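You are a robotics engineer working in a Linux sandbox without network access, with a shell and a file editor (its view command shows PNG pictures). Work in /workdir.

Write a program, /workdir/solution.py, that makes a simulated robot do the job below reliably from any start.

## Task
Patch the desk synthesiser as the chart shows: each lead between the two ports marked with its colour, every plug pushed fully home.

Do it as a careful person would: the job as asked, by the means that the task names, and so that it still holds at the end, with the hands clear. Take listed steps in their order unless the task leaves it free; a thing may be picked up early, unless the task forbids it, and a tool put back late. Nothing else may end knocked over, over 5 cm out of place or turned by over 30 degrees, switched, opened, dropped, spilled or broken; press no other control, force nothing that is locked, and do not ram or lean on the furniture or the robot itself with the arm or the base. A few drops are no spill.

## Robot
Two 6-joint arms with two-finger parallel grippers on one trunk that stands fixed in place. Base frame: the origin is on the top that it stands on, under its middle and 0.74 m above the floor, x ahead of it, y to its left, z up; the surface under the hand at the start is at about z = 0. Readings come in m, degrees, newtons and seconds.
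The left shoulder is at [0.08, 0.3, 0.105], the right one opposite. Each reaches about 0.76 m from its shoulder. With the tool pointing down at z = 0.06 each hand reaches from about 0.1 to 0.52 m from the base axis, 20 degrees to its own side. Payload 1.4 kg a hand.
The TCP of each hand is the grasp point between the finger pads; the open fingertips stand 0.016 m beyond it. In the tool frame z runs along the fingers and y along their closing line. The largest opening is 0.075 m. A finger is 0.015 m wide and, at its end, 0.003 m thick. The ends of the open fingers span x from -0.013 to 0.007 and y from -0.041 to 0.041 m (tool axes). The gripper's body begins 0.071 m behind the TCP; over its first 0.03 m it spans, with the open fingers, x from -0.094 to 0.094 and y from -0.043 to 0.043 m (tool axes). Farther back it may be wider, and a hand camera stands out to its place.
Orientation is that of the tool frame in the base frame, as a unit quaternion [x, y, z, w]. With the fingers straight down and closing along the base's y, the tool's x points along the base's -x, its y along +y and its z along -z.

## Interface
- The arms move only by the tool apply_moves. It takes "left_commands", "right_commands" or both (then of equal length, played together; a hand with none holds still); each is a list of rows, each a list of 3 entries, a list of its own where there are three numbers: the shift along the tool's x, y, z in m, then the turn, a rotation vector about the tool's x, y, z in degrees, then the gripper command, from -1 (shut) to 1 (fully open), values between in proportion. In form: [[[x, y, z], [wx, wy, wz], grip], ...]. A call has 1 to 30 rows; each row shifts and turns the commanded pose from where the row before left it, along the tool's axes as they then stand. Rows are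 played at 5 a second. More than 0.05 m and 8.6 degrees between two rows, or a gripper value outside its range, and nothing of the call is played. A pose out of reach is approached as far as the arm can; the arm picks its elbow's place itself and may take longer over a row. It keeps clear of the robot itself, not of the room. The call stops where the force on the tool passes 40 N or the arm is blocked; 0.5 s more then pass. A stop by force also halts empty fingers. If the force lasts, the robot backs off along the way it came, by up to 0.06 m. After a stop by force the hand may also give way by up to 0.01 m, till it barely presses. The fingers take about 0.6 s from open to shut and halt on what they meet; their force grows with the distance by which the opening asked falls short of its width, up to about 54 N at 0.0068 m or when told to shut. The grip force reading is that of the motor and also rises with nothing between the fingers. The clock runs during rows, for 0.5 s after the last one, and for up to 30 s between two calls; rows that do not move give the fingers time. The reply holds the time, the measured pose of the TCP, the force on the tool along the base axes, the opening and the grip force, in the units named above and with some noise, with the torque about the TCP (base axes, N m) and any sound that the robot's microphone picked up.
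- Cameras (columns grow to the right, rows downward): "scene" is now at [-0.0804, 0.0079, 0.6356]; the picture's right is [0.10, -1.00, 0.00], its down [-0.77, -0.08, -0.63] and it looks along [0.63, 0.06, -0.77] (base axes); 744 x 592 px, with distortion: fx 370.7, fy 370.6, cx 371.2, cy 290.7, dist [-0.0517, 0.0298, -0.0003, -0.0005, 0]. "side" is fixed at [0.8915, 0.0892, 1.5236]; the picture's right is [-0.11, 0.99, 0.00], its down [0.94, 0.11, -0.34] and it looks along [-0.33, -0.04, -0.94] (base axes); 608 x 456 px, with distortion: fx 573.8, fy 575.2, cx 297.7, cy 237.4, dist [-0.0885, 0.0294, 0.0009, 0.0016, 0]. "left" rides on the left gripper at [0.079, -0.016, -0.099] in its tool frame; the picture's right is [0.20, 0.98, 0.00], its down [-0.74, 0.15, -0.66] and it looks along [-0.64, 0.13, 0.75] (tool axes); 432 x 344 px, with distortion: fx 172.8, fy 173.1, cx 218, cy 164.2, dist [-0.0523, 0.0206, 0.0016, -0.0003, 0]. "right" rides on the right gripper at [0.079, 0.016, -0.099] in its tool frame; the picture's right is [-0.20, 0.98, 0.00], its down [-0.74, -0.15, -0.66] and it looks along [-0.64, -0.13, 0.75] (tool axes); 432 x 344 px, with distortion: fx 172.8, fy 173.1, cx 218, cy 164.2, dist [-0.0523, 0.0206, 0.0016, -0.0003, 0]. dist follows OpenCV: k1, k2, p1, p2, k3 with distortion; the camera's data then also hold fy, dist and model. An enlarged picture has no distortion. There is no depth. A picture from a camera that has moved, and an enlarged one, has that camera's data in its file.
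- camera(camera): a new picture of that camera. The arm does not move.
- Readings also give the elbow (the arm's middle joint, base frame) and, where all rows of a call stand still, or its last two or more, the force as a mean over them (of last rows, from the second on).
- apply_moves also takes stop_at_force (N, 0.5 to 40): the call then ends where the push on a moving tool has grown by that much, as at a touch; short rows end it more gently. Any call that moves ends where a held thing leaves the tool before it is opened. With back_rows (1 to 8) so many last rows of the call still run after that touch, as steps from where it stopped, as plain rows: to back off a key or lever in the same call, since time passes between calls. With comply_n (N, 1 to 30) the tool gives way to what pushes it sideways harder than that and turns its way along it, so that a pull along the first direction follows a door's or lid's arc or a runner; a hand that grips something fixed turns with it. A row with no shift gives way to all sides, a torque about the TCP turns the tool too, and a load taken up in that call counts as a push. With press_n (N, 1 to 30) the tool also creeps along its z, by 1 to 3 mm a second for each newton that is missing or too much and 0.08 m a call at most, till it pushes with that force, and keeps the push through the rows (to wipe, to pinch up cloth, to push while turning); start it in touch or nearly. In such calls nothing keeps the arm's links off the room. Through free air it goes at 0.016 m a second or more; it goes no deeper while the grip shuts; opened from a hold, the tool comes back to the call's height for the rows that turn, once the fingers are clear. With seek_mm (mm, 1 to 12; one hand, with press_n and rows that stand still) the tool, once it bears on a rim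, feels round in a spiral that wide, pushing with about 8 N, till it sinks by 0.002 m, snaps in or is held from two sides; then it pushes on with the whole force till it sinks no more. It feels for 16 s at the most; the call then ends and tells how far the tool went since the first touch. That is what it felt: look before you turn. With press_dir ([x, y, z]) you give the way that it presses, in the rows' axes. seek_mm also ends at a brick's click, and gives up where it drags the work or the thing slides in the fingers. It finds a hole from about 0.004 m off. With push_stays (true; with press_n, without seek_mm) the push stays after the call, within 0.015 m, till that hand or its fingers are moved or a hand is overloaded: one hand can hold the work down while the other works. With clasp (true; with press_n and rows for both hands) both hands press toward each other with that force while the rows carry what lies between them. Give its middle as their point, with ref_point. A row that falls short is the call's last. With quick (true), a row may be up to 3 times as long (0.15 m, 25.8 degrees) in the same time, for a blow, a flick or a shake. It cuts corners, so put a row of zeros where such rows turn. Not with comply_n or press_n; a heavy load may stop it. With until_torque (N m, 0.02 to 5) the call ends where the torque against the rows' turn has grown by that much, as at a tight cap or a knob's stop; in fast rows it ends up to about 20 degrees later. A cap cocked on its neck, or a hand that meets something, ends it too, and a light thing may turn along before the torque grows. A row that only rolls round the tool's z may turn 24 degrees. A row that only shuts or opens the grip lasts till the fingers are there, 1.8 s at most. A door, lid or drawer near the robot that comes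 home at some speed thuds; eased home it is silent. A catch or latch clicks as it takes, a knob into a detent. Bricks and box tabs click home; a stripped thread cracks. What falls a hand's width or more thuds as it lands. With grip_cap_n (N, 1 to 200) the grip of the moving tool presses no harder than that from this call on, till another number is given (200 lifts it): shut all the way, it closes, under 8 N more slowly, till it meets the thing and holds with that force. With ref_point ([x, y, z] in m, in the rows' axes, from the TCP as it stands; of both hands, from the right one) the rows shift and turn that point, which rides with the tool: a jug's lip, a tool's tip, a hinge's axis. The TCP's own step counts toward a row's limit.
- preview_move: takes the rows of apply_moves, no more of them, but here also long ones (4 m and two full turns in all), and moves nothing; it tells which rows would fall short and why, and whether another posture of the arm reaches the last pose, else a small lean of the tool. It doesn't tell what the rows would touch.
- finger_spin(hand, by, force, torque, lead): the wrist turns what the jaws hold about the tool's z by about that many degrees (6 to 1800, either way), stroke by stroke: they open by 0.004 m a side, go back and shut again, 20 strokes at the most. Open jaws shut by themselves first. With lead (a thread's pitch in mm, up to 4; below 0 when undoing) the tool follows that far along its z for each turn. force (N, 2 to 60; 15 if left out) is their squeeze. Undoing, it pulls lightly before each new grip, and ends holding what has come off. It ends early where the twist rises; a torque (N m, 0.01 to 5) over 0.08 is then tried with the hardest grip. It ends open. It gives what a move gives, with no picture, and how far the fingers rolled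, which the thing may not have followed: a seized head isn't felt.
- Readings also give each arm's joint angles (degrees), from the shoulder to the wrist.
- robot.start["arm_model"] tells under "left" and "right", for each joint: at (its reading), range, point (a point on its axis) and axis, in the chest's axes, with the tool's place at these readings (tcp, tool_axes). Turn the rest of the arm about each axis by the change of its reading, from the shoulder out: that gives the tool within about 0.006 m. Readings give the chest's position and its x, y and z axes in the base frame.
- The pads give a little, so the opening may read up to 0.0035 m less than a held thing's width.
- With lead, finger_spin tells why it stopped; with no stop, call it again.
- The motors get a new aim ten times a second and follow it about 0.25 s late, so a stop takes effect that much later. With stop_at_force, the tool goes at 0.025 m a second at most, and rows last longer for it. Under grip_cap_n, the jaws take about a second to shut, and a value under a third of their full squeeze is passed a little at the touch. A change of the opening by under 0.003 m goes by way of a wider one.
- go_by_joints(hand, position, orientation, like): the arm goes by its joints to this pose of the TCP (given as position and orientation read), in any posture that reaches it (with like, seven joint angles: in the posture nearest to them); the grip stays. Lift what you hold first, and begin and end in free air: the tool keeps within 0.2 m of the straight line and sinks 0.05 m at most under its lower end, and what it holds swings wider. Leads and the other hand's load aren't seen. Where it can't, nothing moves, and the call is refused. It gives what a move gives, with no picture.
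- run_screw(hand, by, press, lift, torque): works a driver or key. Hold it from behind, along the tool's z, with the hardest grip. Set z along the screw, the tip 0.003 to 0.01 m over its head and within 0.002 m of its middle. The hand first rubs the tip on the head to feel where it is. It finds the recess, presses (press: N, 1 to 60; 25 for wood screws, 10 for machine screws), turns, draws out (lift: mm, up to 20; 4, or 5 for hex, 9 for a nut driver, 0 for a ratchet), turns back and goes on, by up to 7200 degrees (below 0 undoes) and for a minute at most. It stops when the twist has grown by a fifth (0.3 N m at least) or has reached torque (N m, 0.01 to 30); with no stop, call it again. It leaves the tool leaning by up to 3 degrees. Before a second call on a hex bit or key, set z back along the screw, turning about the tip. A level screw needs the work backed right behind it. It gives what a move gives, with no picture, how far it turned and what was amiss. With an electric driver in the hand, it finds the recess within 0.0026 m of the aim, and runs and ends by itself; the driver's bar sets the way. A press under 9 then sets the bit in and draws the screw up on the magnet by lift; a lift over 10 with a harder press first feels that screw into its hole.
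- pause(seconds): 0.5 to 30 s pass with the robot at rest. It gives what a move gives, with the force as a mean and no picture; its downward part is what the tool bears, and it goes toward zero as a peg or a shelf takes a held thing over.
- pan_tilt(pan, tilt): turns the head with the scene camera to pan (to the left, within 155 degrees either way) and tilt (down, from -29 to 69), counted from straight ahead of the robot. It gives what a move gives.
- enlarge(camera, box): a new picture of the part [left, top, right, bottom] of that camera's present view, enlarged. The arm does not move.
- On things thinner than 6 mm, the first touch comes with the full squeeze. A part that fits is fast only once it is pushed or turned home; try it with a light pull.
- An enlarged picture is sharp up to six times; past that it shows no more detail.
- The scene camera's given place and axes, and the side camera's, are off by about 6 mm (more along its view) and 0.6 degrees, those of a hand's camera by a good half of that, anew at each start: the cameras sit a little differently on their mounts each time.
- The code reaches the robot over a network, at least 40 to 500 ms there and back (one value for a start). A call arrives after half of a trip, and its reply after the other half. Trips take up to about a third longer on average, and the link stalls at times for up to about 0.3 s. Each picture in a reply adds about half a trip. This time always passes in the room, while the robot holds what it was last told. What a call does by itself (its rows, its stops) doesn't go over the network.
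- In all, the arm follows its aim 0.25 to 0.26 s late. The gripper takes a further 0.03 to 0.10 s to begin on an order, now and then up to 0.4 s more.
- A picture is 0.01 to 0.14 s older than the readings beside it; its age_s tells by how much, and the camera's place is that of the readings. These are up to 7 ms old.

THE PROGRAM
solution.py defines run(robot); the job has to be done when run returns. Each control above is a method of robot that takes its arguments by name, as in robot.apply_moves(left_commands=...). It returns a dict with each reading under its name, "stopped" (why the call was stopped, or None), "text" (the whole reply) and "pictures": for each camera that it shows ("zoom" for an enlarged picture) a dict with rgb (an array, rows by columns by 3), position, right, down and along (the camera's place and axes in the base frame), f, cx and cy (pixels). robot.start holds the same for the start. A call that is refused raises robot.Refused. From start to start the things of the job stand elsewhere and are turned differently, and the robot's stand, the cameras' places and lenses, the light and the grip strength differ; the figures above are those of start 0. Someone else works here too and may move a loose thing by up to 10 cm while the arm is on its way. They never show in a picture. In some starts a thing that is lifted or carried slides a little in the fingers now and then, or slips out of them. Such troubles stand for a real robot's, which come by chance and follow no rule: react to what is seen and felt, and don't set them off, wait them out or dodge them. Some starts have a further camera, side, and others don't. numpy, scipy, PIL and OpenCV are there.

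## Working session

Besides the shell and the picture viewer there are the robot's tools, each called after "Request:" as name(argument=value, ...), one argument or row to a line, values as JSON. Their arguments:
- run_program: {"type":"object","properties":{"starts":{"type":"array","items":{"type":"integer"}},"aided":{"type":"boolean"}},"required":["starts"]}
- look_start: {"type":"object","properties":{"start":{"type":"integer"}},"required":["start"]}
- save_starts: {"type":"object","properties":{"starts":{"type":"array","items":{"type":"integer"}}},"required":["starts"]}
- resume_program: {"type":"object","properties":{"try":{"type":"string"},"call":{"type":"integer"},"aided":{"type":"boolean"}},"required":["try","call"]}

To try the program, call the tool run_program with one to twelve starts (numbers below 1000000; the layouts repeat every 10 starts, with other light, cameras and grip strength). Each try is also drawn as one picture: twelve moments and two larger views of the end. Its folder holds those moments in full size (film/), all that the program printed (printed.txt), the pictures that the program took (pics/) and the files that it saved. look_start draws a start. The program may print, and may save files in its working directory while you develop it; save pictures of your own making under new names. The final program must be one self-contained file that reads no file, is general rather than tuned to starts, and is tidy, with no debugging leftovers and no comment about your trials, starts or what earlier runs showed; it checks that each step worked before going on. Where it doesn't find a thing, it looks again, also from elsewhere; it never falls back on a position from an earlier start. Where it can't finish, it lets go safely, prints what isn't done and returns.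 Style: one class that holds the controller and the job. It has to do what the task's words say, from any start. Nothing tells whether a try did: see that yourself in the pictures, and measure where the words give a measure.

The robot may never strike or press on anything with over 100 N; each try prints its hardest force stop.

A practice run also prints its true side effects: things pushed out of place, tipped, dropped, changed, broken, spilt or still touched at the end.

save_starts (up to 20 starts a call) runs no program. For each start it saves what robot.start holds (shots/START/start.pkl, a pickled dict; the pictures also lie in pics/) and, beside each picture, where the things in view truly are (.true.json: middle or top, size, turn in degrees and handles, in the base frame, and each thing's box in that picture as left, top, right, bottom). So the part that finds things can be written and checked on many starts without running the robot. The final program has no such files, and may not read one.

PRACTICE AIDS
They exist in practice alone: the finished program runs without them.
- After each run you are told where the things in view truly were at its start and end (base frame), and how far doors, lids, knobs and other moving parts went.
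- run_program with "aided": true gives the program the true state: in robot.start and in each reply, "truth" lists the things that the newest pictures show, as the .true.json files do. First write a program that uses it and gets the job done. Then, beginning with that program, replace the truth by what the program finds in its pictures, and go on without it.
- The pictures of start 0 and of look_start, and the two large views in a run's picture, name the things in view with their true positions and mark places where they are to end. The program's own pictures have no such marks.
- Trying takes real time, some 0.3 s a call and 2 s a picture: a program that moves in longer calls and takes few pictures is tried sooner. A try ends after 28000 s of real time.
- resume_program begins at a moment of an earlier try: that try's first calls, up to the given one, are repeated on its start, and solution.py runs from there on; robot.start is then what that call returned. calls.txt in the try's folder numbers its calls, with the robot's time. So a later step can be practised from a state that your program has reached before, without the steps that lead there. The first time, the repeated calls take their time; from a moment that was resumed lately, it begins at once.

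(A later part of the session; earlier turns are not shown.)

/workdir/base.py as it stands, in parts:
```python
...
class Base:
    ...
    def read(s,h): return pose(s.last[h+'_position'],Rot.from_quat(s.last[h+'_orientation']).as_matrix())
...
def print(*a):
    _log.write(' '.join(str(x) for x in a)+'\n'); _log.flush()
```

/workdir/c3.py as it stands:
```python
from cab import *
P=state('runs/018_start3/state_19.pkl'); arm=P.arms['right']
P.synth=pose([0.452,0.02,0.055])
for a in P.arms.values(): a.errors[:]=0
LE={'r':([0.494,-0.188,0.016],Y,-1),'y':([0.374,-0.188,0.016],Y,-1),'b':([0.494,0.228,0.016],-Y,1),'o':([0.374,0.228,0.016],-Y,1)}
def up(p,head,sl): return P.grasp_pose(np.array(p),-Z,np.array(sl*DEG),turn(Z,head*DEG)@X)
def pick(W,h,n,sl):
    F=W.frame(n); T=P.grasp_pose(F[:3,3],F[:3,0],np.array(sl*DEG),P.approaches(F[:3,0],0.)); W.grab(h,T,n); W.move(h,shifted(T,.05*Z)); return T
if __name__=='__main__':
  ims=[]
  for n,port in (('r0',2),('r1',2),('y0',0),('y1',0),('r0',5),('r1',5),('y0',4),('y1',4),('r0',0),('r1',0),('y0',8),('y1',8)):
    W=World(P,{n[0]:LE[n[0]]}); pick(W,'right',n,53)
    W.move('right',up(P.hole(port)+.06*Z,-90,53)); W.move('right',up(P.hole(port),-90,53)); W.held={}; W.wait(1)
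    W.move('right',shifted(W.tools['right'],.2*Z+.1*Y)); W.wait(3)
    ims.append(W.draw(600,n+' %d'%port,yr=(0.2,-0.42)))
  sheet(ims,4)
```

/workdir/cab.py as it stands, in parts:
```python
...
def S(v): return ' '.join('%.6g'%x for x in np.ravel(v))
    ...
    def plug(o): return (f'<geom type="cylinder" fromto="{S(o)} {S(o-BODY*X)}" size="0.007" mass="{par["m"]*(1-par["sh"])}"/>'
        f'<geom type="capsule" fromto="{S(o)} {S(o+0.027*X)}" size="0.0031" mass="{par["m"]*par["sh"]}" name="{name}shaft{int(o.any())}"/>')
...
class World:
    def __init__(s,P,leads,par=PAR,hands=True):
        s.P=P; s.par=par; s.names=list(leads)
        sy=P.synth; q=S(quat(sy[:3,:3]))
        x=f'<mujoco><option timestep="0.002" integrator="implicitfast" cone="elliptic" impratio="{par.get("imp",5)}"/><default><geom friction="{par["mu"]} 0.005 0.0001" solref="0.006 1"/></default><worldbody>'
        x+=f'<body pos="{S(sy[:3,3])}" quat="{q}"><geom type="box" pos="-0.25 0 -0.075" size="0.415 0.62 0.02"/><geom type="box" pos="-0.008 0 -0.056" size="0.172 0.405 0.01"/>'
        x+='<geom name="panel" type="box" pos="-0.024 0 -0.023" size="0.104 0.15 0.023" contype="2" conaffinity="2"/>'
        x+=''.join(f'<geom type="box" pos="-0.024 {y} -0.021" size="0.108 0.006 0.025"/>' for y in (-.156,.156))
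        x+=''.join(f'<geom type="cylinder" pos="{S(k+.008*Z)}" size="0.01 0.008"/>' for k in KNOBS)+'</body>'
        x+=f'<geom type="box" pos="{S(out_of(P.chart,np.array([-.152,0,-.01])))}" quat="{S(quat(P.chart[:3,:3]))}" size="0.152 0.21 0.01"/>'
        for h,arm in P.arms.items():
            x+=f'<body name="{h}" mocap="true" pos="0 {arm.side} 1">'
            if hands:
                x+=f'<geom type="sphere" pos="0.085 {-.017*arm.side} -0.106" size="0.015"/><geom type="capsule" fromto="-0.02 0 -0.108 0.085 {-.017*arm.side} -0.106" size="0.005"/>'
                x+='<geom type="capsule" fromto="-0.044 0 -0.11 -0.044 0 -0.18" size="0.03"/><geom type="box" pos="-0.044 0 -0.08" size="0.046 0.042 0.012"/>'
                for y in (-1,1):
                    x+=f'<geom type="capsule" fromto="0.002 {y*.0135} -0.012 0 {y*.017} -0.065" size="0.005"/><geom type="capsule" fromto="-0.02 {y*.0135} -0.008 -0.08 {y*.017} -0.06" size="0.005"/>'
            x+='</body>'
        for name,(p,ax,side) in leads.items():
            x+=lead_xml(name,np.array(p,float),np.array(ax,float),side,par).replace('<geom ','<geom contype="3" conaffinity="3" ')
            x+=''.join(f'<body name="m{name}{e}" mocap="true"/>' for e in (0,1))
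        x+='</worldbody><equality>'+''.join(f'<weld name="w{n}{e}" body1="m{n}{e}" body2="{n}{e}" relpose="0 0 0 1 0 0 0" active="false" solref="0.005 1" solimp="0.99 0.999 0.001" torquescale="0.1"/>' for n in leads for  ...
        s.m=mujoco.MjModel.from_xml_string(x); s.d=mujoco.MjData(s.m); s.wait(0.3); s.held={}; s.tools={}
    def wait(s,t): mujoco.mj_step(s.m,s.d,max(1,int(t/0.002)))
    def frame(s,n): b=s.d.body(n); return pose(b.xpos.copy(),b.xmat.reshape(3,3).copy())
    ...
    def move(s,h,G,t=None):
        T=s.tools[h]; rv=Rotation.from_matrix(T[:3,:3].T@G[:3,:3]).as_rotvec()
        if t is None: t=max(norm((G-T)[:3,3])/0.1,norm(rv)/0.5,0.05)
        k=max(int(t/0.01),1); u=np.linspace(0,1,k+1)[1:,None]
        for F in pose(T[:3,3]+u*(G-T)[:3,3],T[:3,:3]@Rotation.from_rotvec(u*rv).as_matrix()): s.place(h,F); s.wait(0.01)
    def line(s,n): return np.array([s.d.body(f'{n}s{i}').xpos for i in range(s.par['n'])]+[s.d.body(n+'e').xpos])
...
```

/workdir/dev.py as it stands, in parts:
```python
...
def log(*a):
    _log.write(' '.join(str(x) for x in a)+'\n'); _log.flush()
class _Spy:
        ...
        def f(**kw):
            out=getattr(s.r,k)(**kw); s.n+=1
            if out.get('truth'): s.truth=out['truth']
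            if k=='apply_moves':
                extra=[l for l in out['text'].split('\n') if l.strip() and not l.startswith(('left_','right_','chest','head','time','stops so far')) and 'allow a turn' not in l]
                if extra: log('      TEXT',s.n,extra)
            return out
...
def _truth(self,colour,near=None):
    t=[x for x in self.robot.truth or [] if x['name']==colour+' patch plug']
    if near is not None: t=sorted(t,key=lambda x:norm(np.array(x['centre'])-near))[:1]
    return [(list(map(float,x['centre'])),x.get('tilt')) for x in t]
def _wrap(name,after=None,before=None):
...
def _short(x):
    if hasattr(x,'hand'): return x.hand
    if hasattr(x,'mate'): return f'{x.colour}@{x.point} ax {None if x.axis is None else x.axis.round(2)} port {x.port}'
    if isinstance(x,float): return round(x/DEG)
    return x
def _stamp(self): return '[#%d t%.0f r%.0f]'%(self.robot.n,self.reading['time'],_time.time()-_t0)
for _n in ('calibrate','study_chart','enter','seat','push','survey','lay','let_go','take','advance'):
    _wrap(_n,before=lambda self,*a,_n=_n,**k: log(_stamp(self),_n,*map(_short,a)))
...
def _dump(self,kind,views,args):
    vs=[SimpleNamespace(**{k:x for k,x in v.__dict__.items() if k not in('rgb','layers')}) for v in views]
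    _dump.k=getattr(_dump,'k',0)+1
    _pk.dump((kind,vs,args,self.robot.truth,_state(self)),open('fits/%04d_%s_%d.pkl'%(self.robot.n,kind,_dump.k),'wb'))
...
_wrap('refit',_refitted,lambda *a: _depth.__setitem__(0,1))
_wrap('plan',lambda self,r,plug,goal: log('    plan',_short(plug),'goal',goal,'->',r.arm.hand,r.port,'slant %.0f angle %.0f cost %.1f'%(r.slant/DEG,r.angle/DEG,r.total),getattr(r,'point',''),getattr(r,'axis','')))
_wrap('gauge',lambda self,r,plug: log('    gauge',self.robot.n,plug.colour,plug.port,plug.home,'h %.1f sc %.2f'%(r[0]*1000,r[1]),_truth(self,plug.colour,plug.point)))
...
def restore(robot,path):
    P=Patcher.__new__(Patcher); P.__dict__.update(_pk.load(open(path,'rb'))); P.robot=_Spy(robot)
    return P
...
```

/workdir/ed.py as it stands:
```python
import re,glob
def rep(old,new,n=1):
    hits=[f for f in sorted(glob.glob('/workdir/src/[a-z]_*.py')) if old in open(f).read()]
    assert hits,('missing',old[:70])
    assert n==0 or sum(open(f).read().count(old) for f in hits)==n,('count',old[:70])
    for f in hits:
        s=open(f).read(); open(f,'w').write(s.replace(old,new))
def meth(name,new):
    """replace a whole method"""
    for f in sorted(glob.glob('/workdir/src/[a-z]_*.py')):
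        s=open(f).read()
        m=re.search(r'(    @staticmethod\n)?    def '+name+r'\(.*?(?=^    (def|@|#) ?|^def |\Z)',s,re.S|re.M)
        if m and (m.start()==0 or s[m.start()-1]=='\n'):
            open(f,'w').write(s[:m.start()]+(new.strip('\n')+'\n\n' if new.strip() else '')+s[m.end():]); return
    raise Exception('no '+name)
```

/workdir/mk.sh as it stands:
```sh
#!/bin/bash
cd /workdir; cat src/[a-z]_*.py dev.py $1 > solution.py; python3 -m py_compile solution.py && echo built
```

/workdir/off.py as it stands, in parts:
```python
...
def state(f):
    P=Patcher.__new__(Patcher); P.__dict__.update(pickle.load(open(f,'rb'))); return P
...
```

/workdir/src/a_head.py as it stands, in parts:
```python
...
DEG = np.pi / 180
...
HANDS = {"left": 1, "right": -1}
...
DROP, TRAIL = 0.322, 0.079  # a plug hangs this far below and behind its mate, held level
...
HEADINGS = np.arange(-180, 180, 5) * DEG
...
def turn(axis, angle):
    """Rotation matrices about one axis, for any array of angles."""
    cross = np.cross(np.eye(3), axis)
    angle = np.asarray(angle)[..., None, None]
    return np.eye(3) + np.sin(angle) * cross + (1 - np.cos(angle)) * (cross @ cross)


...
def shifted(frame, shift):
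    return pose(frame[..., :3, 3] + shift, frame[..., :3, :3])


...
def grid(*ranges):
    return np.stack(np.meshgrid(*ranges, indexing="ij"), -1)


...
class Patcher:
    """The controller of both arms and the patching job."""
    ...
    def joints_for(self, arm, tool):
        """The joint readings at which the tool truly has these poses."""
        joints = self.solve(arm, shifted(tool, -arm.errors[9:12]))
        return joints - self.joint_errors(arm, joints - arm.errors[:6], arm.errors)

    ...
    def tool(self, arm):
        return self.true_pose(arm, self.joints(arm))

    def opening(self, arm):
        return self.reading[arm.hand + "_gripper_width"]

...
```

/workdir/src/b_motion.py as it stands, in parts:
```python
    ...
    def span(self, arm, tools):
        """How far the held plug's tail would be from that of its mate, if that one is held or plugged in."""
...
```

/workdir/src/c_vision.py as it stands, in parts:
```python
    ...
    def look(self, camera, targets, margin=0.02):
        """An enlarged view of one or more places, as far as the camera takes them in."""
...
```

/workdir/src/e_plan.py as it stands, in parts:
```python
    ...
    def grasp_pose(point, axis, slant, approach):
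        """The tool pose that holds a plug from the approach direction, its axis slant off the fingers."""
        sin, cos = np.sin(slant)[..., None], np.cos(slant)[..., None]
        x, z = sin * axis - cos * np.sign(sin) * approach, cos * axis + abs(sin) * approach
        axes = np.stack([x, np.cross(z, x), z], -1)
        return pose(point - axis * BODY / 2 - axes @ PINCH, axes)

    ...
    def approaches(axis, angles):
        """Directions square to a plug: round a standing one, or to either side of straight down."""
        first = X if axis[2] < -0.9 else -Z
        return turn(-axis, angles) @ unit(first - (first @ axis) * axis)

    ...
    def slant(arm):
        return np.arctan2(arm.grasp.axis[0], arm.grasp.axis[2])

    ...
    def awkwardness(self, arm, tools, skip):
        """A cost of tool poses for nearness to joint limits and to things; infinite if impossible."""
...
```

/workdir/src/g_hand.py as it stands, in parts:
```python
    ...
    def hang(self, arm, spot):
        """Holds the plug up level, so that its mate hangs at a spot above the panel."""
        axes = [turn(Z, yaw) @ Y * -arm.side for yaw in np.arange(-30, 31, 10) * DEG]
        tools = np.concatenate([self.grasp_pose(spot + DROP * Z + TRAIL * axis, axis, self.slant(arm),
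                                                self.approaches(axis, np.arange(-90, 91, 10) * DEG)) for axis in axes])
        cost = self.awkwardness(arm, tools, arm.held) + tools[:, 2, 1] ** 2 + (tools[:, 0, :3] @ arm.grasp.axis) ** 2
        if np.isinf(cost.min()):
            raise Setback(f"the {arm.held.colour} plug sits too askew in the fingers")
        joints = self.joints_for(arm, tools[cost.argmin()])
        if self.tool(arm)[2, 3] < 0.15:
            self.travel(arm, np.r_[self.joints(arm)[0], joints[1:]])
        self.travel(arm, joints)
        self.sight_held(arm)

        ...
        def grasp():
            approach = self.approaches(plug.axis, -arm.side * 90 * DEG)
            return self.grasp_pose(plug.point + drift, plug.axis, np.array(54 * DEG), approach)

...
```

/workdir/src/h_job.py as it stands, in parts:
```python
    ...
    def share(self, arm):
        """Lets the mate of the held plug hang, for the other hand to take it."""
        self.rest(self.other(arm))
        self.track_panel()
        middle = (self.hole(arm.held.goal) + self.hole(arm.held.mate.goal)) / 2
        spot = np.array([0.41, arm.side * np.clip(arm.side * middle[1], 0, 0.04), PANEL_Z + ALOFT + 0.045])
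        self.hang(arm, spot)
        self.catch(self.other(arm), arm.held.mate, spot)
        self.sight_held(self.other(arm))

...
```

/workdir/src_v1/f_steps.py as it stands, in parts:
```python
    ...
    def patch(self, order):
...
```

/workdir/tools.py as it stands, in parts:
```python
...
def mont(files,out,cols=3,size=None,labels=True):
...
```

```bash
cd /workdir && python3 - <<'E'
s=open('dev.py').read()
s=s.replace("'take','advance')","'take','advance','hang','catch','hover','line_up','insert')")
s=s.replace("lambda self,r,plug,goal: log('    plan',_short(plug),'goal',goal,","lambda self,r,plug: log('    plan',_short(plug),'goal',plug.goal,")
s+='''
_os.makedirs('snaps',exist_ok=True)
def snap(self,tag,at=None,r=0.2):
    v=self.look('scene',self.synth[:3,3]+0.12*Z if at is None else at,r)
    cv2.imwrite('snaps/%04d_%s.jpg'%(self.robot.n,tag),v.rgb[...,::-1]*255)
def snapping(*names):
    for n in names: _wrap(n,lambda self,*a,n=n,**k: snap(self,n))
_wrap('travel',lambda self,r,arm,goal: log('        travel',self.robot.n,arm.hand,(goal/DEG).round(),'span %.3f'%self.span(arm,self.tool(arm)),'open',self.opening(arm)))
_wrap('spot_hanging',lambda self,r,views,colour,spot: (log('      hanging',r,(1000*(r-spot)).round(),_truth(self,colour,r)),_dump(self,'hang',views,(colour,spot,[SimpleNamespace(point=r,axis=-Z)]))))
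'''
open('dev.py','w').write(s)
E
cat > x5.py <<'E'
def run(robot):
  try:
    P=restore(robot,'/workdir/runs/018_start3/state_19.pkl'); P.overview=[]
    for p in P.plugs:
        p.goal=None
        if p.colour=='white': p.point=None
    snapping('hang','catch','hover','enter','leave')
    P.patch(['blue'])
  except Exception: log(_tb.format_exc())
E
cat > sn.py <<'E'
import sys,glob,tools
run,cols,size=sys.argv[1:4]
fs=sorted(glob.glob(f'runs/{run}/snaps/*'))
if sys.argv[4:]: fs=[f for f in fs if any(k in f.split('/')[-1] for k in sys.argv[4:])]
tools.mont(fs,'tmp/o.png',int(cols),tuple(map(int,size.split('x'))))
E
./mk.sh x5.py
```

```text
built
```

Request:
resume_program(
  try="016_start3",
  call=74,
  aided=true,
)

```text
start 3: the program ran to its end; ended at 201 s after 26 calls; force stops 0; side effects: dm lead blue b is still touched; picture: runs/023_start3/film.png
truly, at the start (base frame, m): green synthesiser lead middle [0.221, -0.539, 0.003]; green patch plug middle [0.299, -0.46, 0.007], turned 100.0 degrees; green patch plug middle [0.325, -0.5, 0.007], turned -32.0 degrees; red synthesiser lead middle [0.518, -0.301, 0.012]; red patch plug middle [0.494, -0.192, 0.016], turned 155.0 degrees; red patch plug middle [0.542, -0.192, 0.016], turned 25.0 degrees; yellow synthesiser lead middle [0.398, -0.301, 0.012]; yellow patch plug middle [0.374, -0.192, 0.016], turned 148.0 degrees; yellow patch plug middle [0.422, -0.192, 0.016], turned 32.0 degrees; blue synthesiser lead middle [0.518, 0.341, 0.012]; blue patch plug middle [0.542, 0.232, 0.016], turned -24.0 degrees; blue patch plug middle [0.494, 0.232, 0.016], turned -149.0 degrees; white synthesiser lead middle [0.095, 0.46, 0.003]; white patch plug middle [0.194, 0.514, 0.007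], turned 82.0 degrees; white patch plug middle [0.207, 0.467, 0.007], turned -50.0 degrees; orange synthesiser lead middle [0.398, 0.341, 0.012]
truly, at the end (base frame, m): green synthesiser lead middle [0.221, -0.539, 0.003]; green patch plug middle [0.299, -0.46, 0.007], turned 100.0 degrees; green patch plug middle [0.325, -0.5, 0.007], turned -32.0 degrees; red synthesiser lead middle [0.518, -0.301, 0.012]; red patch plug middle [0.494, -0.192, 0.016], turned 154.0 degrees; red patch plug middle [0.542, -0.192, 0.016], turned 25.0 degrees; yellow synthesiser lead middle [0.398, -0.301, 0.012]; yellow patch plug middle [0.374, -0.192, 0.016], turned 148.0 degrees; yellow patch plug middle [0.422, -0.192, 0.016], turned 31.0 degrees; blue synthesiser lead middle [0.515, 0.34, 0.025]; blue patch plug middle [0.544, 0.232, 0.016], turned -180.0 degrees; blue patch plug middle [0.494, 0.232, 0.058], turned -26.0 degrees; white synthesiser lead middle [0.095, 0.46, 0.003]; white patch plug middle [0.194, 0.514, 0.007], turned 82.0 degrees; white patch plug middle [0.207, 0.467, 0.007], turned -50.0 degrees; orange synthesiser lead middle [0.398, 0.341, 0.012]
```

```bash
cd /workdir; grep -v -E "steer|bear|SAVED" runs/023_start3/log.txt | cut -c1-170 | head -120; python3 sn.py 023_start3 4 400x318
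```

```text
[#0 t159 r1] advance blue
[#1 t159 r2] survey blue
      ray 2 blue c [0.5442 0.2295 0.016 ] ax [ 0. -1.  0.] tilt 90 dr [ 0. -0. -0.] sc 0.66 0.57 [([0.542, 0.232, 0.016], 90)]
      ray 3 blue c [0.4964 0.2294 0.016 ] ax [ 0.01 -1.    0.  ] tilt 90 dr [-0. -0.  0.] sc 0.68 0.50 [([0.494, 0.232, 0.016], 90)]
    plan blue@[0.5443 0.2255 0.016 ] ax [ 0. -1.  0.] port None goal 13 -> left 13 slant 65 angle -8 cost 3.0  
    plan blue@[0.4964 0.2254 0.016 ] ax [ 0.01 -1.    0.  ] port None goal 13 -> left 13 slant 60 angle -4 cost 2.2  
[#3 t159 r6] take blue@[0.4964 0.2254 0.016 ] ax [ 0.01 -1.    0.  ] port None
    plan blue@[0.4964 0.2254 0.016 ] ax [ 0.01 -1.    0.  ] port None goal 13 -> left 13 slant 60 angle -4 cost 2.2  
        travel 5 left [  9.  36.  67.  76. -30. -78.] span 0.000 open 0.0269
      refit [6, 7] c [0.4964 0.2293 0.016 ] ax [ 0.02 -1.   -0.  ] tilt 90 dr [ 0.3  1.5 -1.5] sc 0.68 0.60 [([0.494, 0.232, 0.016], 90)]
    plan blue@[0.4965 0.2253 0.016 ] ax [ 0.02 -1.   -0.  ] port None goal 13 -> left 13 slant 53 angle -4 cost 2.0  
      fingers 13 (0,) 0.0126 52.1
      fit [15] c [0.4953 0.2301 0.0562] ax [ 0.04 -1.   -0.03] tilt 88 dr [0.1 0.  0. ] sc 0.74 0.64 [([0.493, 0.232, 0.056], 90)]
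      held [-1.1 -0.3 12.1] slant 50.6 skew -0.8  q [ 11.  39.  66.  78. -37. -76.]
[#15 t197 r26] advance blue
[#16 t197 r27] hang left [0.41 0.04 0.25]
[#16 t197 r27] SETBACK the blue plug sits too askew in the fingers
[#16 t197 r27] advance blue
[#17 t197 r28] hang left [0.41 0.04 0.25]
[#17 t197 r28] SETBACK the blue plug sits too askew in the fingers
[#17 t197 r28] advance blue
[#18 t197 r29] hang left [0.41 0.04 0.25]
[#18 t197 r29] SETBACK the blue plug sits too askew in the fingers
[#18 t197 r29] advance blue
[#19 t197 r31] hang left [0.41 0.04 0.25]
[#19 t197 r31] SETBACK the blue plug sits too askew in the fingers
[#19 t197 r31] advance blue
[#20 t197 r32] hang left [0.41 0.04 0.25]
[#20 t197 r32] SETBACK the blue plug sits too askew in the fingers
[#20 t197 r32] advance blue
[#21 t197 r33] hang left [0.41 0.04 0.25]
[#21 t197 r33] SETBACK the blue plug sits too askew in the fingers
[#21 t197 r33] advance blue
[#22 t197 r35] hang left [0.41 0.04 0.25]
[#22 t197 r35] SETBACK the blue plug sits too askew in the fingers
[#22 t197 r35] advance blue
[#23 t197 r36] hang left [0.41 0.04 0.25]
[#23 t197 r36] SETBACK the blue plug sits too askew in the fingers
[#23 t197 r36] advance blue
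[#24 t197 r37] hang left [0.41 0.04 0.25]
[#24 t197 r37] SETBACK the blue plug sits too askew in the fingers
[#24 t197 r37] advance blue
[#25 t197 r38] hang left [0.41 0.04 0.25]
[#25 t197 r38] SETBACK the blue plug sits too askew in the fingers
[#25 t197 r38] advance blue
[#26 t197 r40] hang left [0.41 0.04 0.25]
[#26 t197 r40] SETBACK the blue plug sits too askew in the fingersTraceback (most recent call last):
  File "/workdir/sn.py", line 5, in <module>
    tools.mont(fs,'tmp/o.png',int(cols),tuple(map(int,size.split('x'))))
    ~~~~~~~~~~^^^^^^^^^^^^^^^^^^^^^^^^^^^^^^^^^^^^^^^^^^^^^^^^^^^^^^^^^^
  File "/workdir/tools.py", line 13, in mont
    cv2.imwrite(out,np.vstack([np.hstack(T[i:i+cols]) for i in range(0,len(T),cols)]))
                    ~~~~~~~~~^^^^^^^^^^^^^^^^^^^^^^^^^^^^^^^^^^^^^^^^^^^^^^^^^^^^^^^^
    return _nx.concatenate(arrs, 0, dtype=dtype, casting=casting)
           ~~~~~~~~~~~~~~~^^^^^^^^^^^^^^^^^^^^^^^^^^^^^^^^^^^^^^^
ValueError: need at least one array to concatenate
```

View /workdir/tmp/o.png

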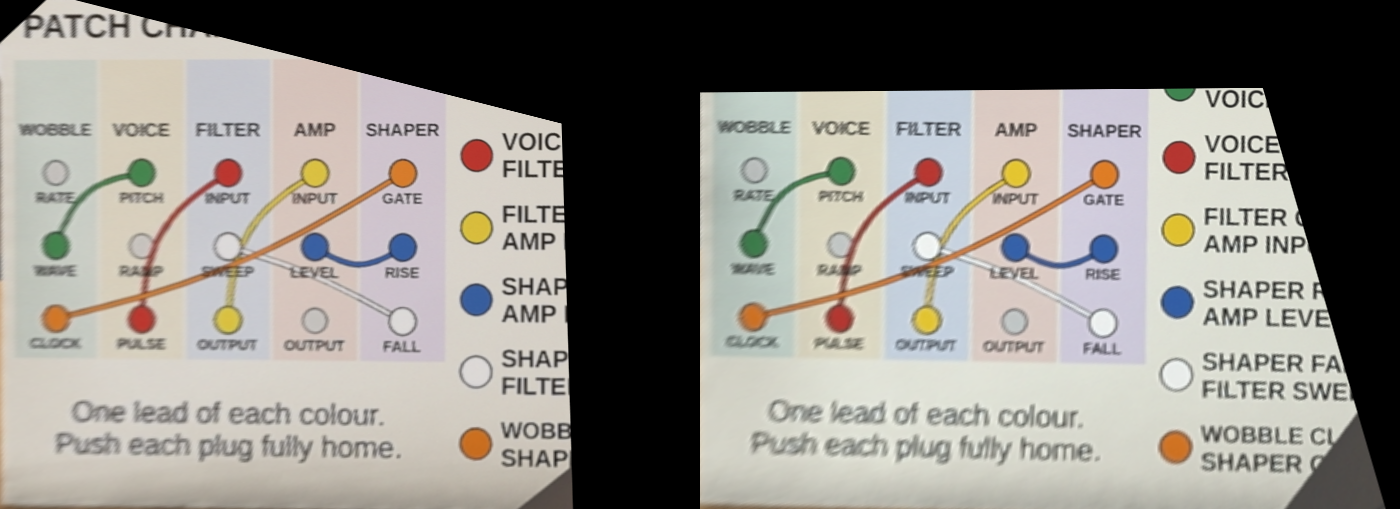

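```bash
cd /workdir && cat > t9.py <<'E'
from off import *
np.set_printoptions(linewidth=200)
P=state('runs/023_start3/state_15.pkl'); arm=P.arms['left']
ang=np.arange(-150,151,15)*DEG
for x,y,z in ((.41,.04,.25),(.41,0,.25),(.38,0,.23)):
  spot=np.array([x,y,z]); print(spot)
  for yaw in (-30,0,30):
    axis=turn(Z,yaw*DEG)@Y*-arm.side
    T=P.grasp_pose(spot+DROP*Z+TRAIL*axis,axis,P.slant(arm),P.approaches(axis,ang))
    c=P.awkwardness(arm,shifted(T,-.045*Z),arm.held); q=P.joints_for(arm,T)
    print(yaw,[(round(a/DEG),float(round(k,1)),(j/DEG).round().astype(int).tolist()) for a,k,j in zip(ang,c,q) if k<9])
E
python3 t9.py
```

```text
[0.41 0.04 0.25]
-30 [(-150, 0.0, [-26, 15, 63, -54, -41, -94]), (-135, 0.0, [-26, 7, 65, -33, -42, -93]), (-120, 0.0, [-26, 4, 60, -8, -43, -92]), (-105, 0.0, [-26, 6, 45, 20, -44, -91])]
0 [(-150, 0.0, [-32, 4, 73, -34, -20, -60]), (-135, 0.0, [-35, -1, 70, -17, -13, -65]), (-120, 0.0, [-36, -2, 63, 3, -7, -72]), (-105, 0.0, [-38, 1, 49, 26, -3, -80]), (-90, 1.2, [-38, 12, 22, 54, -2, -89])]
30 [(-150, 0.0, [-41, 2, 74, -31, 9, -33]), (-135, 0.0, [-45, 1, 69, -19, 21, -42]), (-120, 0.0, [-48, 2, 60, -2, 31, -54]), (-105, 0.0, [-50, 6, 44, 22, 38, -70]), (120, 1.0, [-21, 36, 24, -53, -67, -9]), (135, 0.0, [-23, 25, 45, -56, -55, -11]), (150, 0.0, [-25, 19, 58, -56, -43, -13])]
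[0.41 0.   0.25]
-30 [(-150, 0.0, [-32, 18, 57, -48, -39, -87]), (-135, 0.0, [-32, 11, 60, -28, -39, -88]), (-120, 0.0, [-32, 8, 54, -5, -38, -88]), (-105, 0.0, [-32, 11, 39, 23, -38, -88])]
0 [(-150, 0.0, [-38, 8, 67, -32, -16, -56]), (-135, 0.0, [-40, 4, 65, -16, -8, -62]), (-120, 0.0, [-42, 4, 57, 4, -2, -69]), (-105, 0.0, [-43, 7, 42, 26, 3, -79])]
30 [(-150, 0.0, [-46, 8, 67, -32, 12, -30]), (-135, 0.0, [-50, 8, 62, -20, 25, -39]), (-120, 0.0, [-52, 9, 53, -3, 35, -52]), (-105, 0.2, [-54, 14, 35, 22, 42, -68]), (120, 1.4, [-26, 38, 20, -40, -66, 3]), (135, 0.0, [-28, 28, 40, -48, -53, -2]), (150, 0.0, [-31, 22, 53, -50, -41, -7])]
[0.38 0.   0.23]
-30 [(-150, 0.0, [-34, 11, 71, -53, -38, -85]), (-135, 0.0, [-34, 4, 72, -32, -37, -85]), (-120, 0.0, [-35, 1, 67, -9, -36, -86]), (-105, 0.0, [-35, 2, 55, 16, -35, -87]), (-90, 0.3, [-35, 10, 32, 46, -35, -89])]
0 [(-150, 0.0, [-41, 2, 78, -37, -13, -53]), (-135, 0.0, [-44, -2, 76, -20, -5, -60]), (-120, 0.0, [-46, -3, 69, -2, 2, -68]), (-105, 0.0, [-47, -1, 57, 20, 6, -78]), (-90, 0.1, [-48, 6, 36, 45, 8, -89])]
30 [(-150, 0.0, [-50, 3, 78, -37, 15, -27]), (-135, 0.0, [-53, 2, 73, -26, 28, -36]), (-120, 0.0, [-56, 3, 65, -10, 39, -49]), (-105, 0.0, [-58, 6, 51, 13, 46, -67]), (-90, 1.2, [-59, 17, 22, 48, 49, -89]), (105, 0.3, [-26, 28, 33, -35, -77, 20]), (120, 0.0, [-28, 24, 47, -49, -65, 7]), (135, 0.0, [-30, 19, 58, -54, -53, 1]), (150, 0.0, [-33, 15, 67, -55, -40, -4])]
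```

```bash
cd /workdir && cat > p1.py <<'E'
from ed import *
rep('''        axes = [turn(Z, yaw) @ Y * -arm.side for yaw in np.arange(-30, 31, 10) * DEG]
        tools = np.concatenate([self.grasp_pose(spot + DROP * Z + TRAIL * axis, axis, self.slant(arm),
                                                self.approaches(axis, np.arange(-90, 91, 10) * DEG)) for axis in axes])
        cost = self.awkwardness(arm, tools, arm.held) + tools[:, 2, 1] ** 2 + (tools[:, 0, :3] @ arm.grasp.axis) ** 2
''','''        yaws, angles = grid(np.arange(-45, 46, 15) * DEG, HEADINGS).reshape(-1, 2).T
        frames = turn(Z, yaws - arm.side * 90 * DEG) @ turn(X, angles)
        tools = self.grasp_pose(spot + DROP * Z + TRAIL * frames[..., 0], frames[..., 0], self.slant(arm), -frames[..., 2])
        cost = self.awkwardness(arm, shifted(tools, -0.04 * Z), arm.held) + 2 * abs(yaws) + abs(angles)
''')
rep("spot = np.array([0.41,","spot = np.array([0.39,")
E
python3 p1.py; cat > x5.py <<'E'
def run(robot):
  try:
    P=restore(robot,'/workdir/runs/023_start3/state_15.pkl')
    snapping('hang','catch','hover','enter','leave')
    P.patch(['blue'])
  except Exception: log(_tb.format_exc())
E
cat >> dev.py <<'E'
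_fails=[0,2]
def _note(self,s):
    log(_stamp(self),'SETBACK',s); snap(self,'setback'); _fails[0]+=1
    if _fails[0]>=_fails[1]: raise RuntimeError('enough')
Patcher.note=_note
E
./mk.sh x5.py
```

```text
built
```

Request:
resume_program(
  try="023_start3",
  call=89,
  aided=true,
)

```text
start 3: the program ran to its end; ended at 386 s after 94 calls; force stops 0; side effects: dm lead blue b is still touched; dm lead blue is still touched; picture: runs/024_start3/film.png
truly, at the start (base frame, m): green synthesiser lead middle [0.221, -0.539, 0.003]; green patch plug middle [0.299, -0.46, 0.007], turned 100.0 degrees; green patch plug middle [0.325, -0.5, 0.007], turned -32.0 degrees; red synthesiser lead middle [0.518, -0.301, 0.012]; red patch plug middle [0.494, -0.192, 0.016], turned 155.0 degrees; red patch plug middle [0.542, -0.192, 0.016], turned 25.0 degrees; yellow synthesiser lead middle [0.398, -0.301, 0.012]; yellow patch plug middle [0.374, -0.192, 0.016], turned 148.0 degrees; yellow patch plug middle [0.422, -0.192, 0.016], turned 32.0 degrees; blue synthesiser lead middle [0.518, 0.341, 0.012]; blue patch plug middle [0.542, 0.232, 0.016], turned -24.0 degrees; blue patch plug middle [0.494, 0.232, 0.016], turned -149.0 degrees; white synthesiser lead middle [0.095, 0.46, 0.003]; white patch plug middle [0.194, 0.514, 0.007], turned 82.0 degrees; white patch plug middle [0.207, 0.467, 0.007], turned -50.0 degrees; orange synthesiser lead middle [0.398, 0.341, 0.012]
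truly, at the end (base frame, m): green synthesiser lead middle [0.221, -0.539, 0.003]; green patch plug middle [0.299, -0.46, 0.007], turned 100.0 degrees; green patch plug middle [0.325, -0.5, 0.007], turned -32.0 degrees; red synthesiser lead middle [0.518, -0.301, 0.012]; red patch plug middle [0.494, -0.192, 0.016], turned 154.0 degrees; red patch plug middle [0.542, -0.192, 0.016], turned 25.0 degrees; yellow synthesiser lead middle [0.398, -0.301, 0.012]; yellow patch plug middle [0.374, -0.192, 0.016], turned 148.0 degrees; yellow patch plug middle [0.422, -0.192, 0.016], turned 31.0 degrees; blue synthesiser lead middle [0.395, 0.056, 0.438]; blue patch plug middle [0.405, 0.092, 0.256], turned -76.0 degrees; blue patch plug middle [0.388, -0.038, 0.564], turned -3.0 degrees; white synthesiser lead middle [0.095, 0.46, 0.003]; white patch plug middle [0.194, 0.514, 0.007], turned 82.0 degrees; white patch plug middle [0.207, 0.467, 0.007], turned -50.0 degrees; orange synthesiser lead middle [0.398, 0.341, 0.012]
[ WARN:0@62.024] global loadsave.cpp:1063 imwrite_ Unsupported depth image for selected encoder is fallbacked to CV_8U.
```

```bash
cd /workdir; grep -v -E "steer|bear|SAVED|advance| reg " runs/024_start3/log.txt | cut -c1-150 | head -120; python3 sn.py 024_start3 4 400x318
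```

```text
[#1 t197 r18] hang left [0.39 0.04 0.25]
        travel 3 left [ 11.  -0.  46.  34.   0. -82.] span 0.000 open 0.0127
        travel 6 left [-41.  -0.  46.  34.   0. -82.] span 0.000 open 0.0127
      fit [7] c [ 0.3981 -0.0396  0.5563] ax [ 0.02 -1.   -0.03] tilt 88 dr [-0. -0.  0.] sc 0.62 0.73 [([0.39, -0.039, 0.554], 88)]
      held [-0.9 -0.1 11.9] slant 50.1 skew 0.4  q [-40.   0.  47.  35.   0. -83.]
[#8 t224 r61] catch right blue@[0.5443 0.2255 0.016 ] ax [ 0. -1.  0.] port None [0.39 0.04 0.25]
        travel 9 right [ 25.  18.  46.  86.  47. -51.] span 0.000 open 0.0399
      hanging [0.422 0.024 0.234] [ 32. -16. -16.] [([0.408, 0.023, 0.238], 2)]
      refit [11, 12] c [0.4174 0.0232 0.2334] ax [ 0.02 -0.02 -1.  ] tilt 2 dr [5.7 3.  6.3] sc 0.65 0.76 [([0.408, 0.023, 0.238], 2)]
      refit [14, 15] c [0.4161 0.0207 0.2359] ax [ 0.02 -0.03 -1.  ] tilt 2 dr [1.8 3.8 2.5] sc 0.72 0.73 [([0.412, 0.023, 0.238], 2)]
      refit [19, 20] c [0.417  0.03   0.2381] ax [ 0.04 -0.06 -1.  ] tilt 4 dr [2.  0.3 2.7] sc 0.41 0.58 [([0.417, 0.035, 0.239], 4)]
      refit [23, 24] c [0.4212 0.0417 0.249 ] ax [ 0.07  0.14 -0.99] tilt 9 dr [-4.1  0.2 -5. ] sc 0.34 0.59 [([0.416, 0.043, 0.241], 4)]
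      refit [28, 29] c [0.4172 0.0341 0.2381] ax [ 0.03 -0.   -1.  ] tilt 2 dr [ 2.3 -3.6  2.4] sc 0.68 0.69 [([0.416, 0.037, 0.24], 2)]
      refit [33, 34] c [0.4168 0.0346 0.2405] ax [-0.05 -0.13 -0.99] tilt 8 dr [ 1.5 -0.9  1.6] sc 0.37 0.46 [([0.417, 0.04, 0.24], 3)]
      refit [38, 39] c [0.4184 0.0547 0.2435] ax [ 0.03  0.01 -1.  ] tilt 2 dr [ 0.  -2.2  0.2] sc 0.69 0.69 [([0.417, 0.059, 0.242], 3)]
[#45 t291 r176] SETBACK the hanging blue plug does not keep still
        travel 47 right [  0. -12.  82.  70.   0.   0.] span 0.000 open 0.0399
[#48 t298 r188] hang left [0.39 0.04 0.25]
        travel 51 left [-40.   0.  45.  34.  -1. -82.] span 0.000 open 0.0129
      fit [52] c [ 0.4002 -0.0386  0.5604] ax [-0.   -1.   -0.01] tilt 89 dr [ 0.  0. -0.] sc 0.63 0.76 [([0.392, -0.039, 0.559], 89)]
      held [-1.1  0.  12.1] slant 50.9 skew 0.1  q [-40.   0.  47.  33.  -0. -83.]
[#53 t315 r213] catch right blue@[0.4185 0.0547 0.2395] ax [ 0.03  0.01 -1.  ] port None [0.39 0.04 0.25]
        travel 54 right [ 25.  18.  46.  86.  47. -51.] span 0.000 open 0.0399
      hanging [0.422 0.016 0.242] [ 32. -24.  -8.] [([0.424, 0.013, 0.243], 6)]
      refit [56, 57] c [0.4239 0.0166 0.2479] ax [ 0.04  0.08 -1.  ] tilt 5 dr [-0.9  1.  -0.7] sc 0.29 0.58 [([0.424, 0.013, 0.243], 6)]
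      refit [59, 60] c [0.4251 0.0185 0.2378] ax [ 0.07 -0.05 -1.  ] tilt 5 dr [ 5.1 -4.3  6.3] sc 0.71 0.66 [([0.412, 0.026, 0.242], 2)]
      refit [65, 66] c [0.4255 0.027  0.2418] ax [ 0.06 -0.01 -1.  ] tilt 3 dr [ 1.6 -2.9  2. ] sc 0.71 0.68 [([0.419, 0.034, 0.244], 3)]
      refit [69, 70] c [0.4201 0.031  0.2446] ax [ 0.04 -0.04 -1.  ] tilt 3 dr [-0.1  6.   1. ] sc 0.72 0.71 [([0.418, 0.034, 0.244], 4)]
      refit [75, 76] c [0.4175 0.0472 0.2454] ax [ 0.04 -0.03 -1.  ] tilt 3 dr [ 0.2 -1.4  0.3] sc 0.53 0.69 [([0.415, 0.05, 0.245], 3)]
      refit [80, 81] c [0.4163 0.0579 0.2485] ax [ 0.04 -0.03 -1.  ] tilt 3 dr [0.2 3.7 1.5] sc 0.74 0.69 [([0.413, 0.061, 0.249], 3)]
      refit [86, 87] c [0.4152 0.0713 0.2538] ax [ 0.01 -0.04 -1.  ] tilt 2 dr [-1.2  4.3 -0.5] sc 0.68 0.67 [([0.414, 0.074, 0.252], 3)]
[#93 t386 r324] SETBACK the hanging blue plug does not keep still
Traceback (most recent call last):
  File "solution.py", line 1451, in patch
  File "solution.py", line 1485, in g
    r=f(self,*a,**k)
  File "solution.py", line 1485, in g
    r=f(self,*a,**k)
  File "solution.py", line 1389, in share
    self.catch(self.other(arm), arm.held.mate, spot)
    ~~~~~~~~~~^^^^^^^^^^^^^^^^^^^^^^^^^^^^^^^^^^^^^^
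  File "solution.py", line 1485, in g
    r=f(self,*a,**k)
  File "solution.py", line 1485, in g
    r=f(self,*a,**k)
  File "solution.py", line 1225, in catch
    raise Setback(f"the hanging {plug.colour} plug does not keep still")
<run_path>.Setback: the hanging blue plug does not keep still

During handling of the above exception, another exception occurred:

Traceback (most recent call last):
  File "solution.py", line 1555, in run
    P.patch(['blue'])
    ~~~~~~~^^^^^^^^^^
  File "solution.py", line 1453, in patch
    self.note(setback)
    ~~~~~~~~~^^^^^^^^^
  File "solution.py", line 1549, in _note
    if _fails[0]>=_fails[1]: raise RuntimeError('enough')
                             ^^^^^^^^^^^^^^^^^^^^^^^^^^^^
RuntimeError: enough
```

```bash
cd /workdir && cat show.py; python3 show.py 4 runs/024_start3/fits/00{15,20,39,87}_refit*; python3 - <<'E'
import cv2,glob,numpy as np
a=cv2.imread('tmp/o.png'); b=cv2.imread(sorted(glob.glob('runs/024_start3/snaps/*setback*'))[0]); b=cv2.resize(b,None,fx=a.shape[0]/b.shape[0],fy=a.shape[0]/b.shape[0])
cv2.imwrite('tmp/o.png',np.hstack([a,b[:,200:]]))
E
```

```text
from off import *
import sys
ims=[]
for f in sys.argv[2:]:
    P,kind,vs,args,truth=load(f)
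    for fit in args[-1]:
        for v in vs:
            im=draw(P,v,[fit],size=260); cv2.putText(im,f.split('/')[-1][:4],(2,255),0,.5,(0,255,255)); ims.append(im)
tools.mont(ims,'tmp/o.png',int(sys.argv[1]))
```

View /workdir/tmp/o.png

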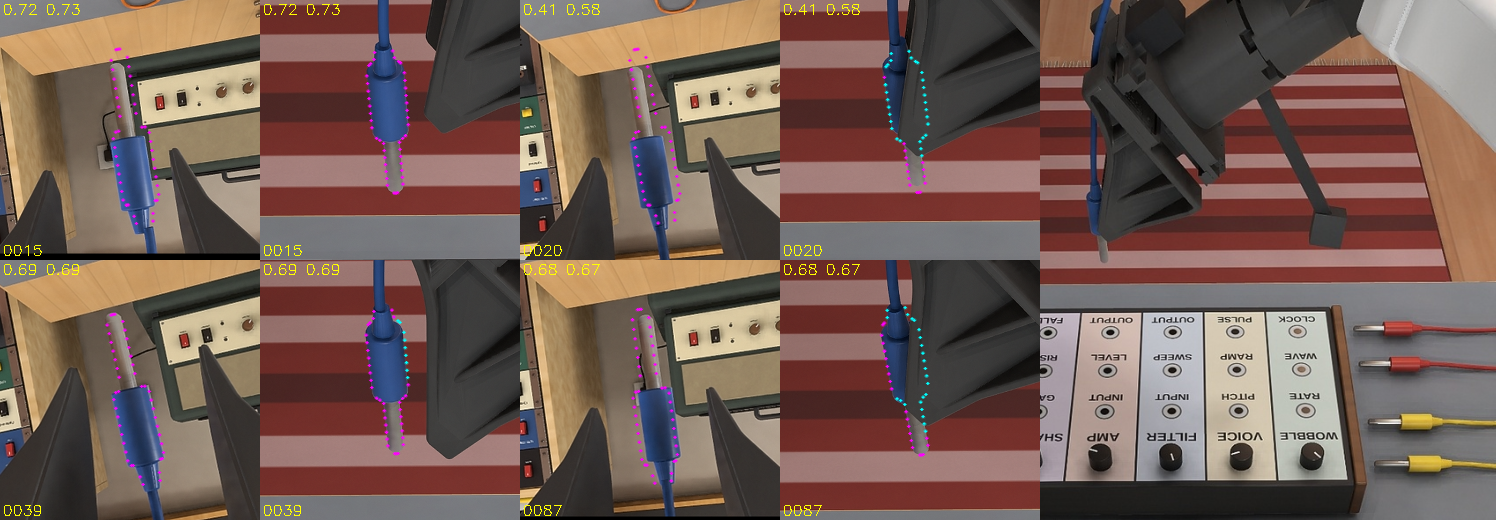

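```bash
cd /workdir && python3 - <<'E'
s=open('cab.py').read()
i=s.index("                    x+=f'<geom type=\"capsule\" fromto=\"0.002"); j=s.index('\n',i)
s=s[:i]+"                    x+=f'<geom type=\"mesh\" mesh=\"f{y}\" contype=\"4\" conaffinity=\"0\"/>'"+s[j:]
s=s.replace("</default><worldbody>'","</default><asset>'+''.join(f'<mesh name=\"f{y}\" vertex=\"{S([[a,y*(.007+t*w),z] for a,z,t in ((.007,.016,.003),(-.007,.016,.003),(.006,-.06,.02),(-.092,-.06,.02)) for w in (0,1)])}\"/>' for y in (-1,1))+'</asset><worldbody>'")
s=s.replace("""'<geom contype="3" conaffinity="3" ')""","""'<geom contype="3" conaffinity="3" ').replace('conaffinity="3" type="capsule" fromto="0 0 0 -','conaffinity="7" type="capsule" fromto="0 0 0 -').replace('conaffinity="3" type="capsule" fromto="0 0 0 0.01','conaffinity="7" type="capsule" fromto="0 0 0 0.01')""")
open('cab.py','w').write(s)
E
cat > c5.py <<'E'
from c3 import *
ims=[]
for n,A in (('b0','left'),('b1','left'),('r1','right')):
  for yaw in (-30,0,30):
    s=HANDS[A]; W=World(P,{n[0]:LE[n[0]]}); T=pick(W,A,n,51); m=n[0]+str(1-int(n[1]))
    spot=np.array([.39,.04*s,.25]); F=turn(Z,(yaw*s-s*90)*DEG)@turn(X,s*100*DEG)
    if F[0,2]>0: F=turn(Z,(yaw*s-s*90)*DEG)@turn(X,-s*100*DEG)
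    G=P.grasp_pose(spot+DROP*Z+TRAIL*F[:,0],F[:,0],np.array(51*DEG),-F[:,2])
    W.move(A,shifted(G,[0.1,0.3*s,0])); W.move(A,G)
    for i in range(150): W.wait(.05); W.d.qvel[:]*=.8
    M=W.frame(m); L=W.line(n[0]); L=L[np.argsort(L[:,2])]; mid=M[:3,3]-.014*M[:3,0]
    dev=[[round(1000*(np.interp(mid[2]+h,L[:,2],L[:,k])-mid[k])*(1,s)[k]) for k in (0,1)] for h in (.1,.125,.15)]
    print(n,yaw,((M[:3,3]-spot)*[1,s,1]*1000).round(),M[:3,0].round(2),dev)
E
python3 c5.py
```

```text
b0 -30 [24. -4. -7.] [ 0.01  0.03 -1.  ] [[-4, -7], [-8, -13], [-15, -25]]
b0 0 [23.  7. -8.] [-0.    0.03 -1.  ] [[0, -7], [0, -15], [0, -29]]
b0 30 [17. 18. -8.] [-0.01  0.03 -1.  ] [[4, -6], [8, -13], [15, -25]]
b1 -30 [18. -9.  2.] [-0.02 -0.02 -1.  ] [[5, 5], [10, 11], [20, 21]]
b1 0 [21.  0.  1.] [-0.01 -0.03 -1.  ] [[2, 7], [4, 14], [7, 28]]
b1 30 [19. 11. -0.] [ 0.01 -0.03 -1.  ] [[-2, 7], [-4, 14], [-8, 28]]
r1 -30 [18. -9.  2.] [-0.02  0.02 -1.  ] [[5, 5], [10, 11], [20, 21]]
r1 0 [21.  1.  1.] [-0.01  0.03 -1.  ] [[2, 7], [4, 14], [7, 28]]
r1 30 [19. 11. -0.] [ 0.01  0.03 -1.  ] [[-2, 7], [-4, 14], [-8, 28]]
```

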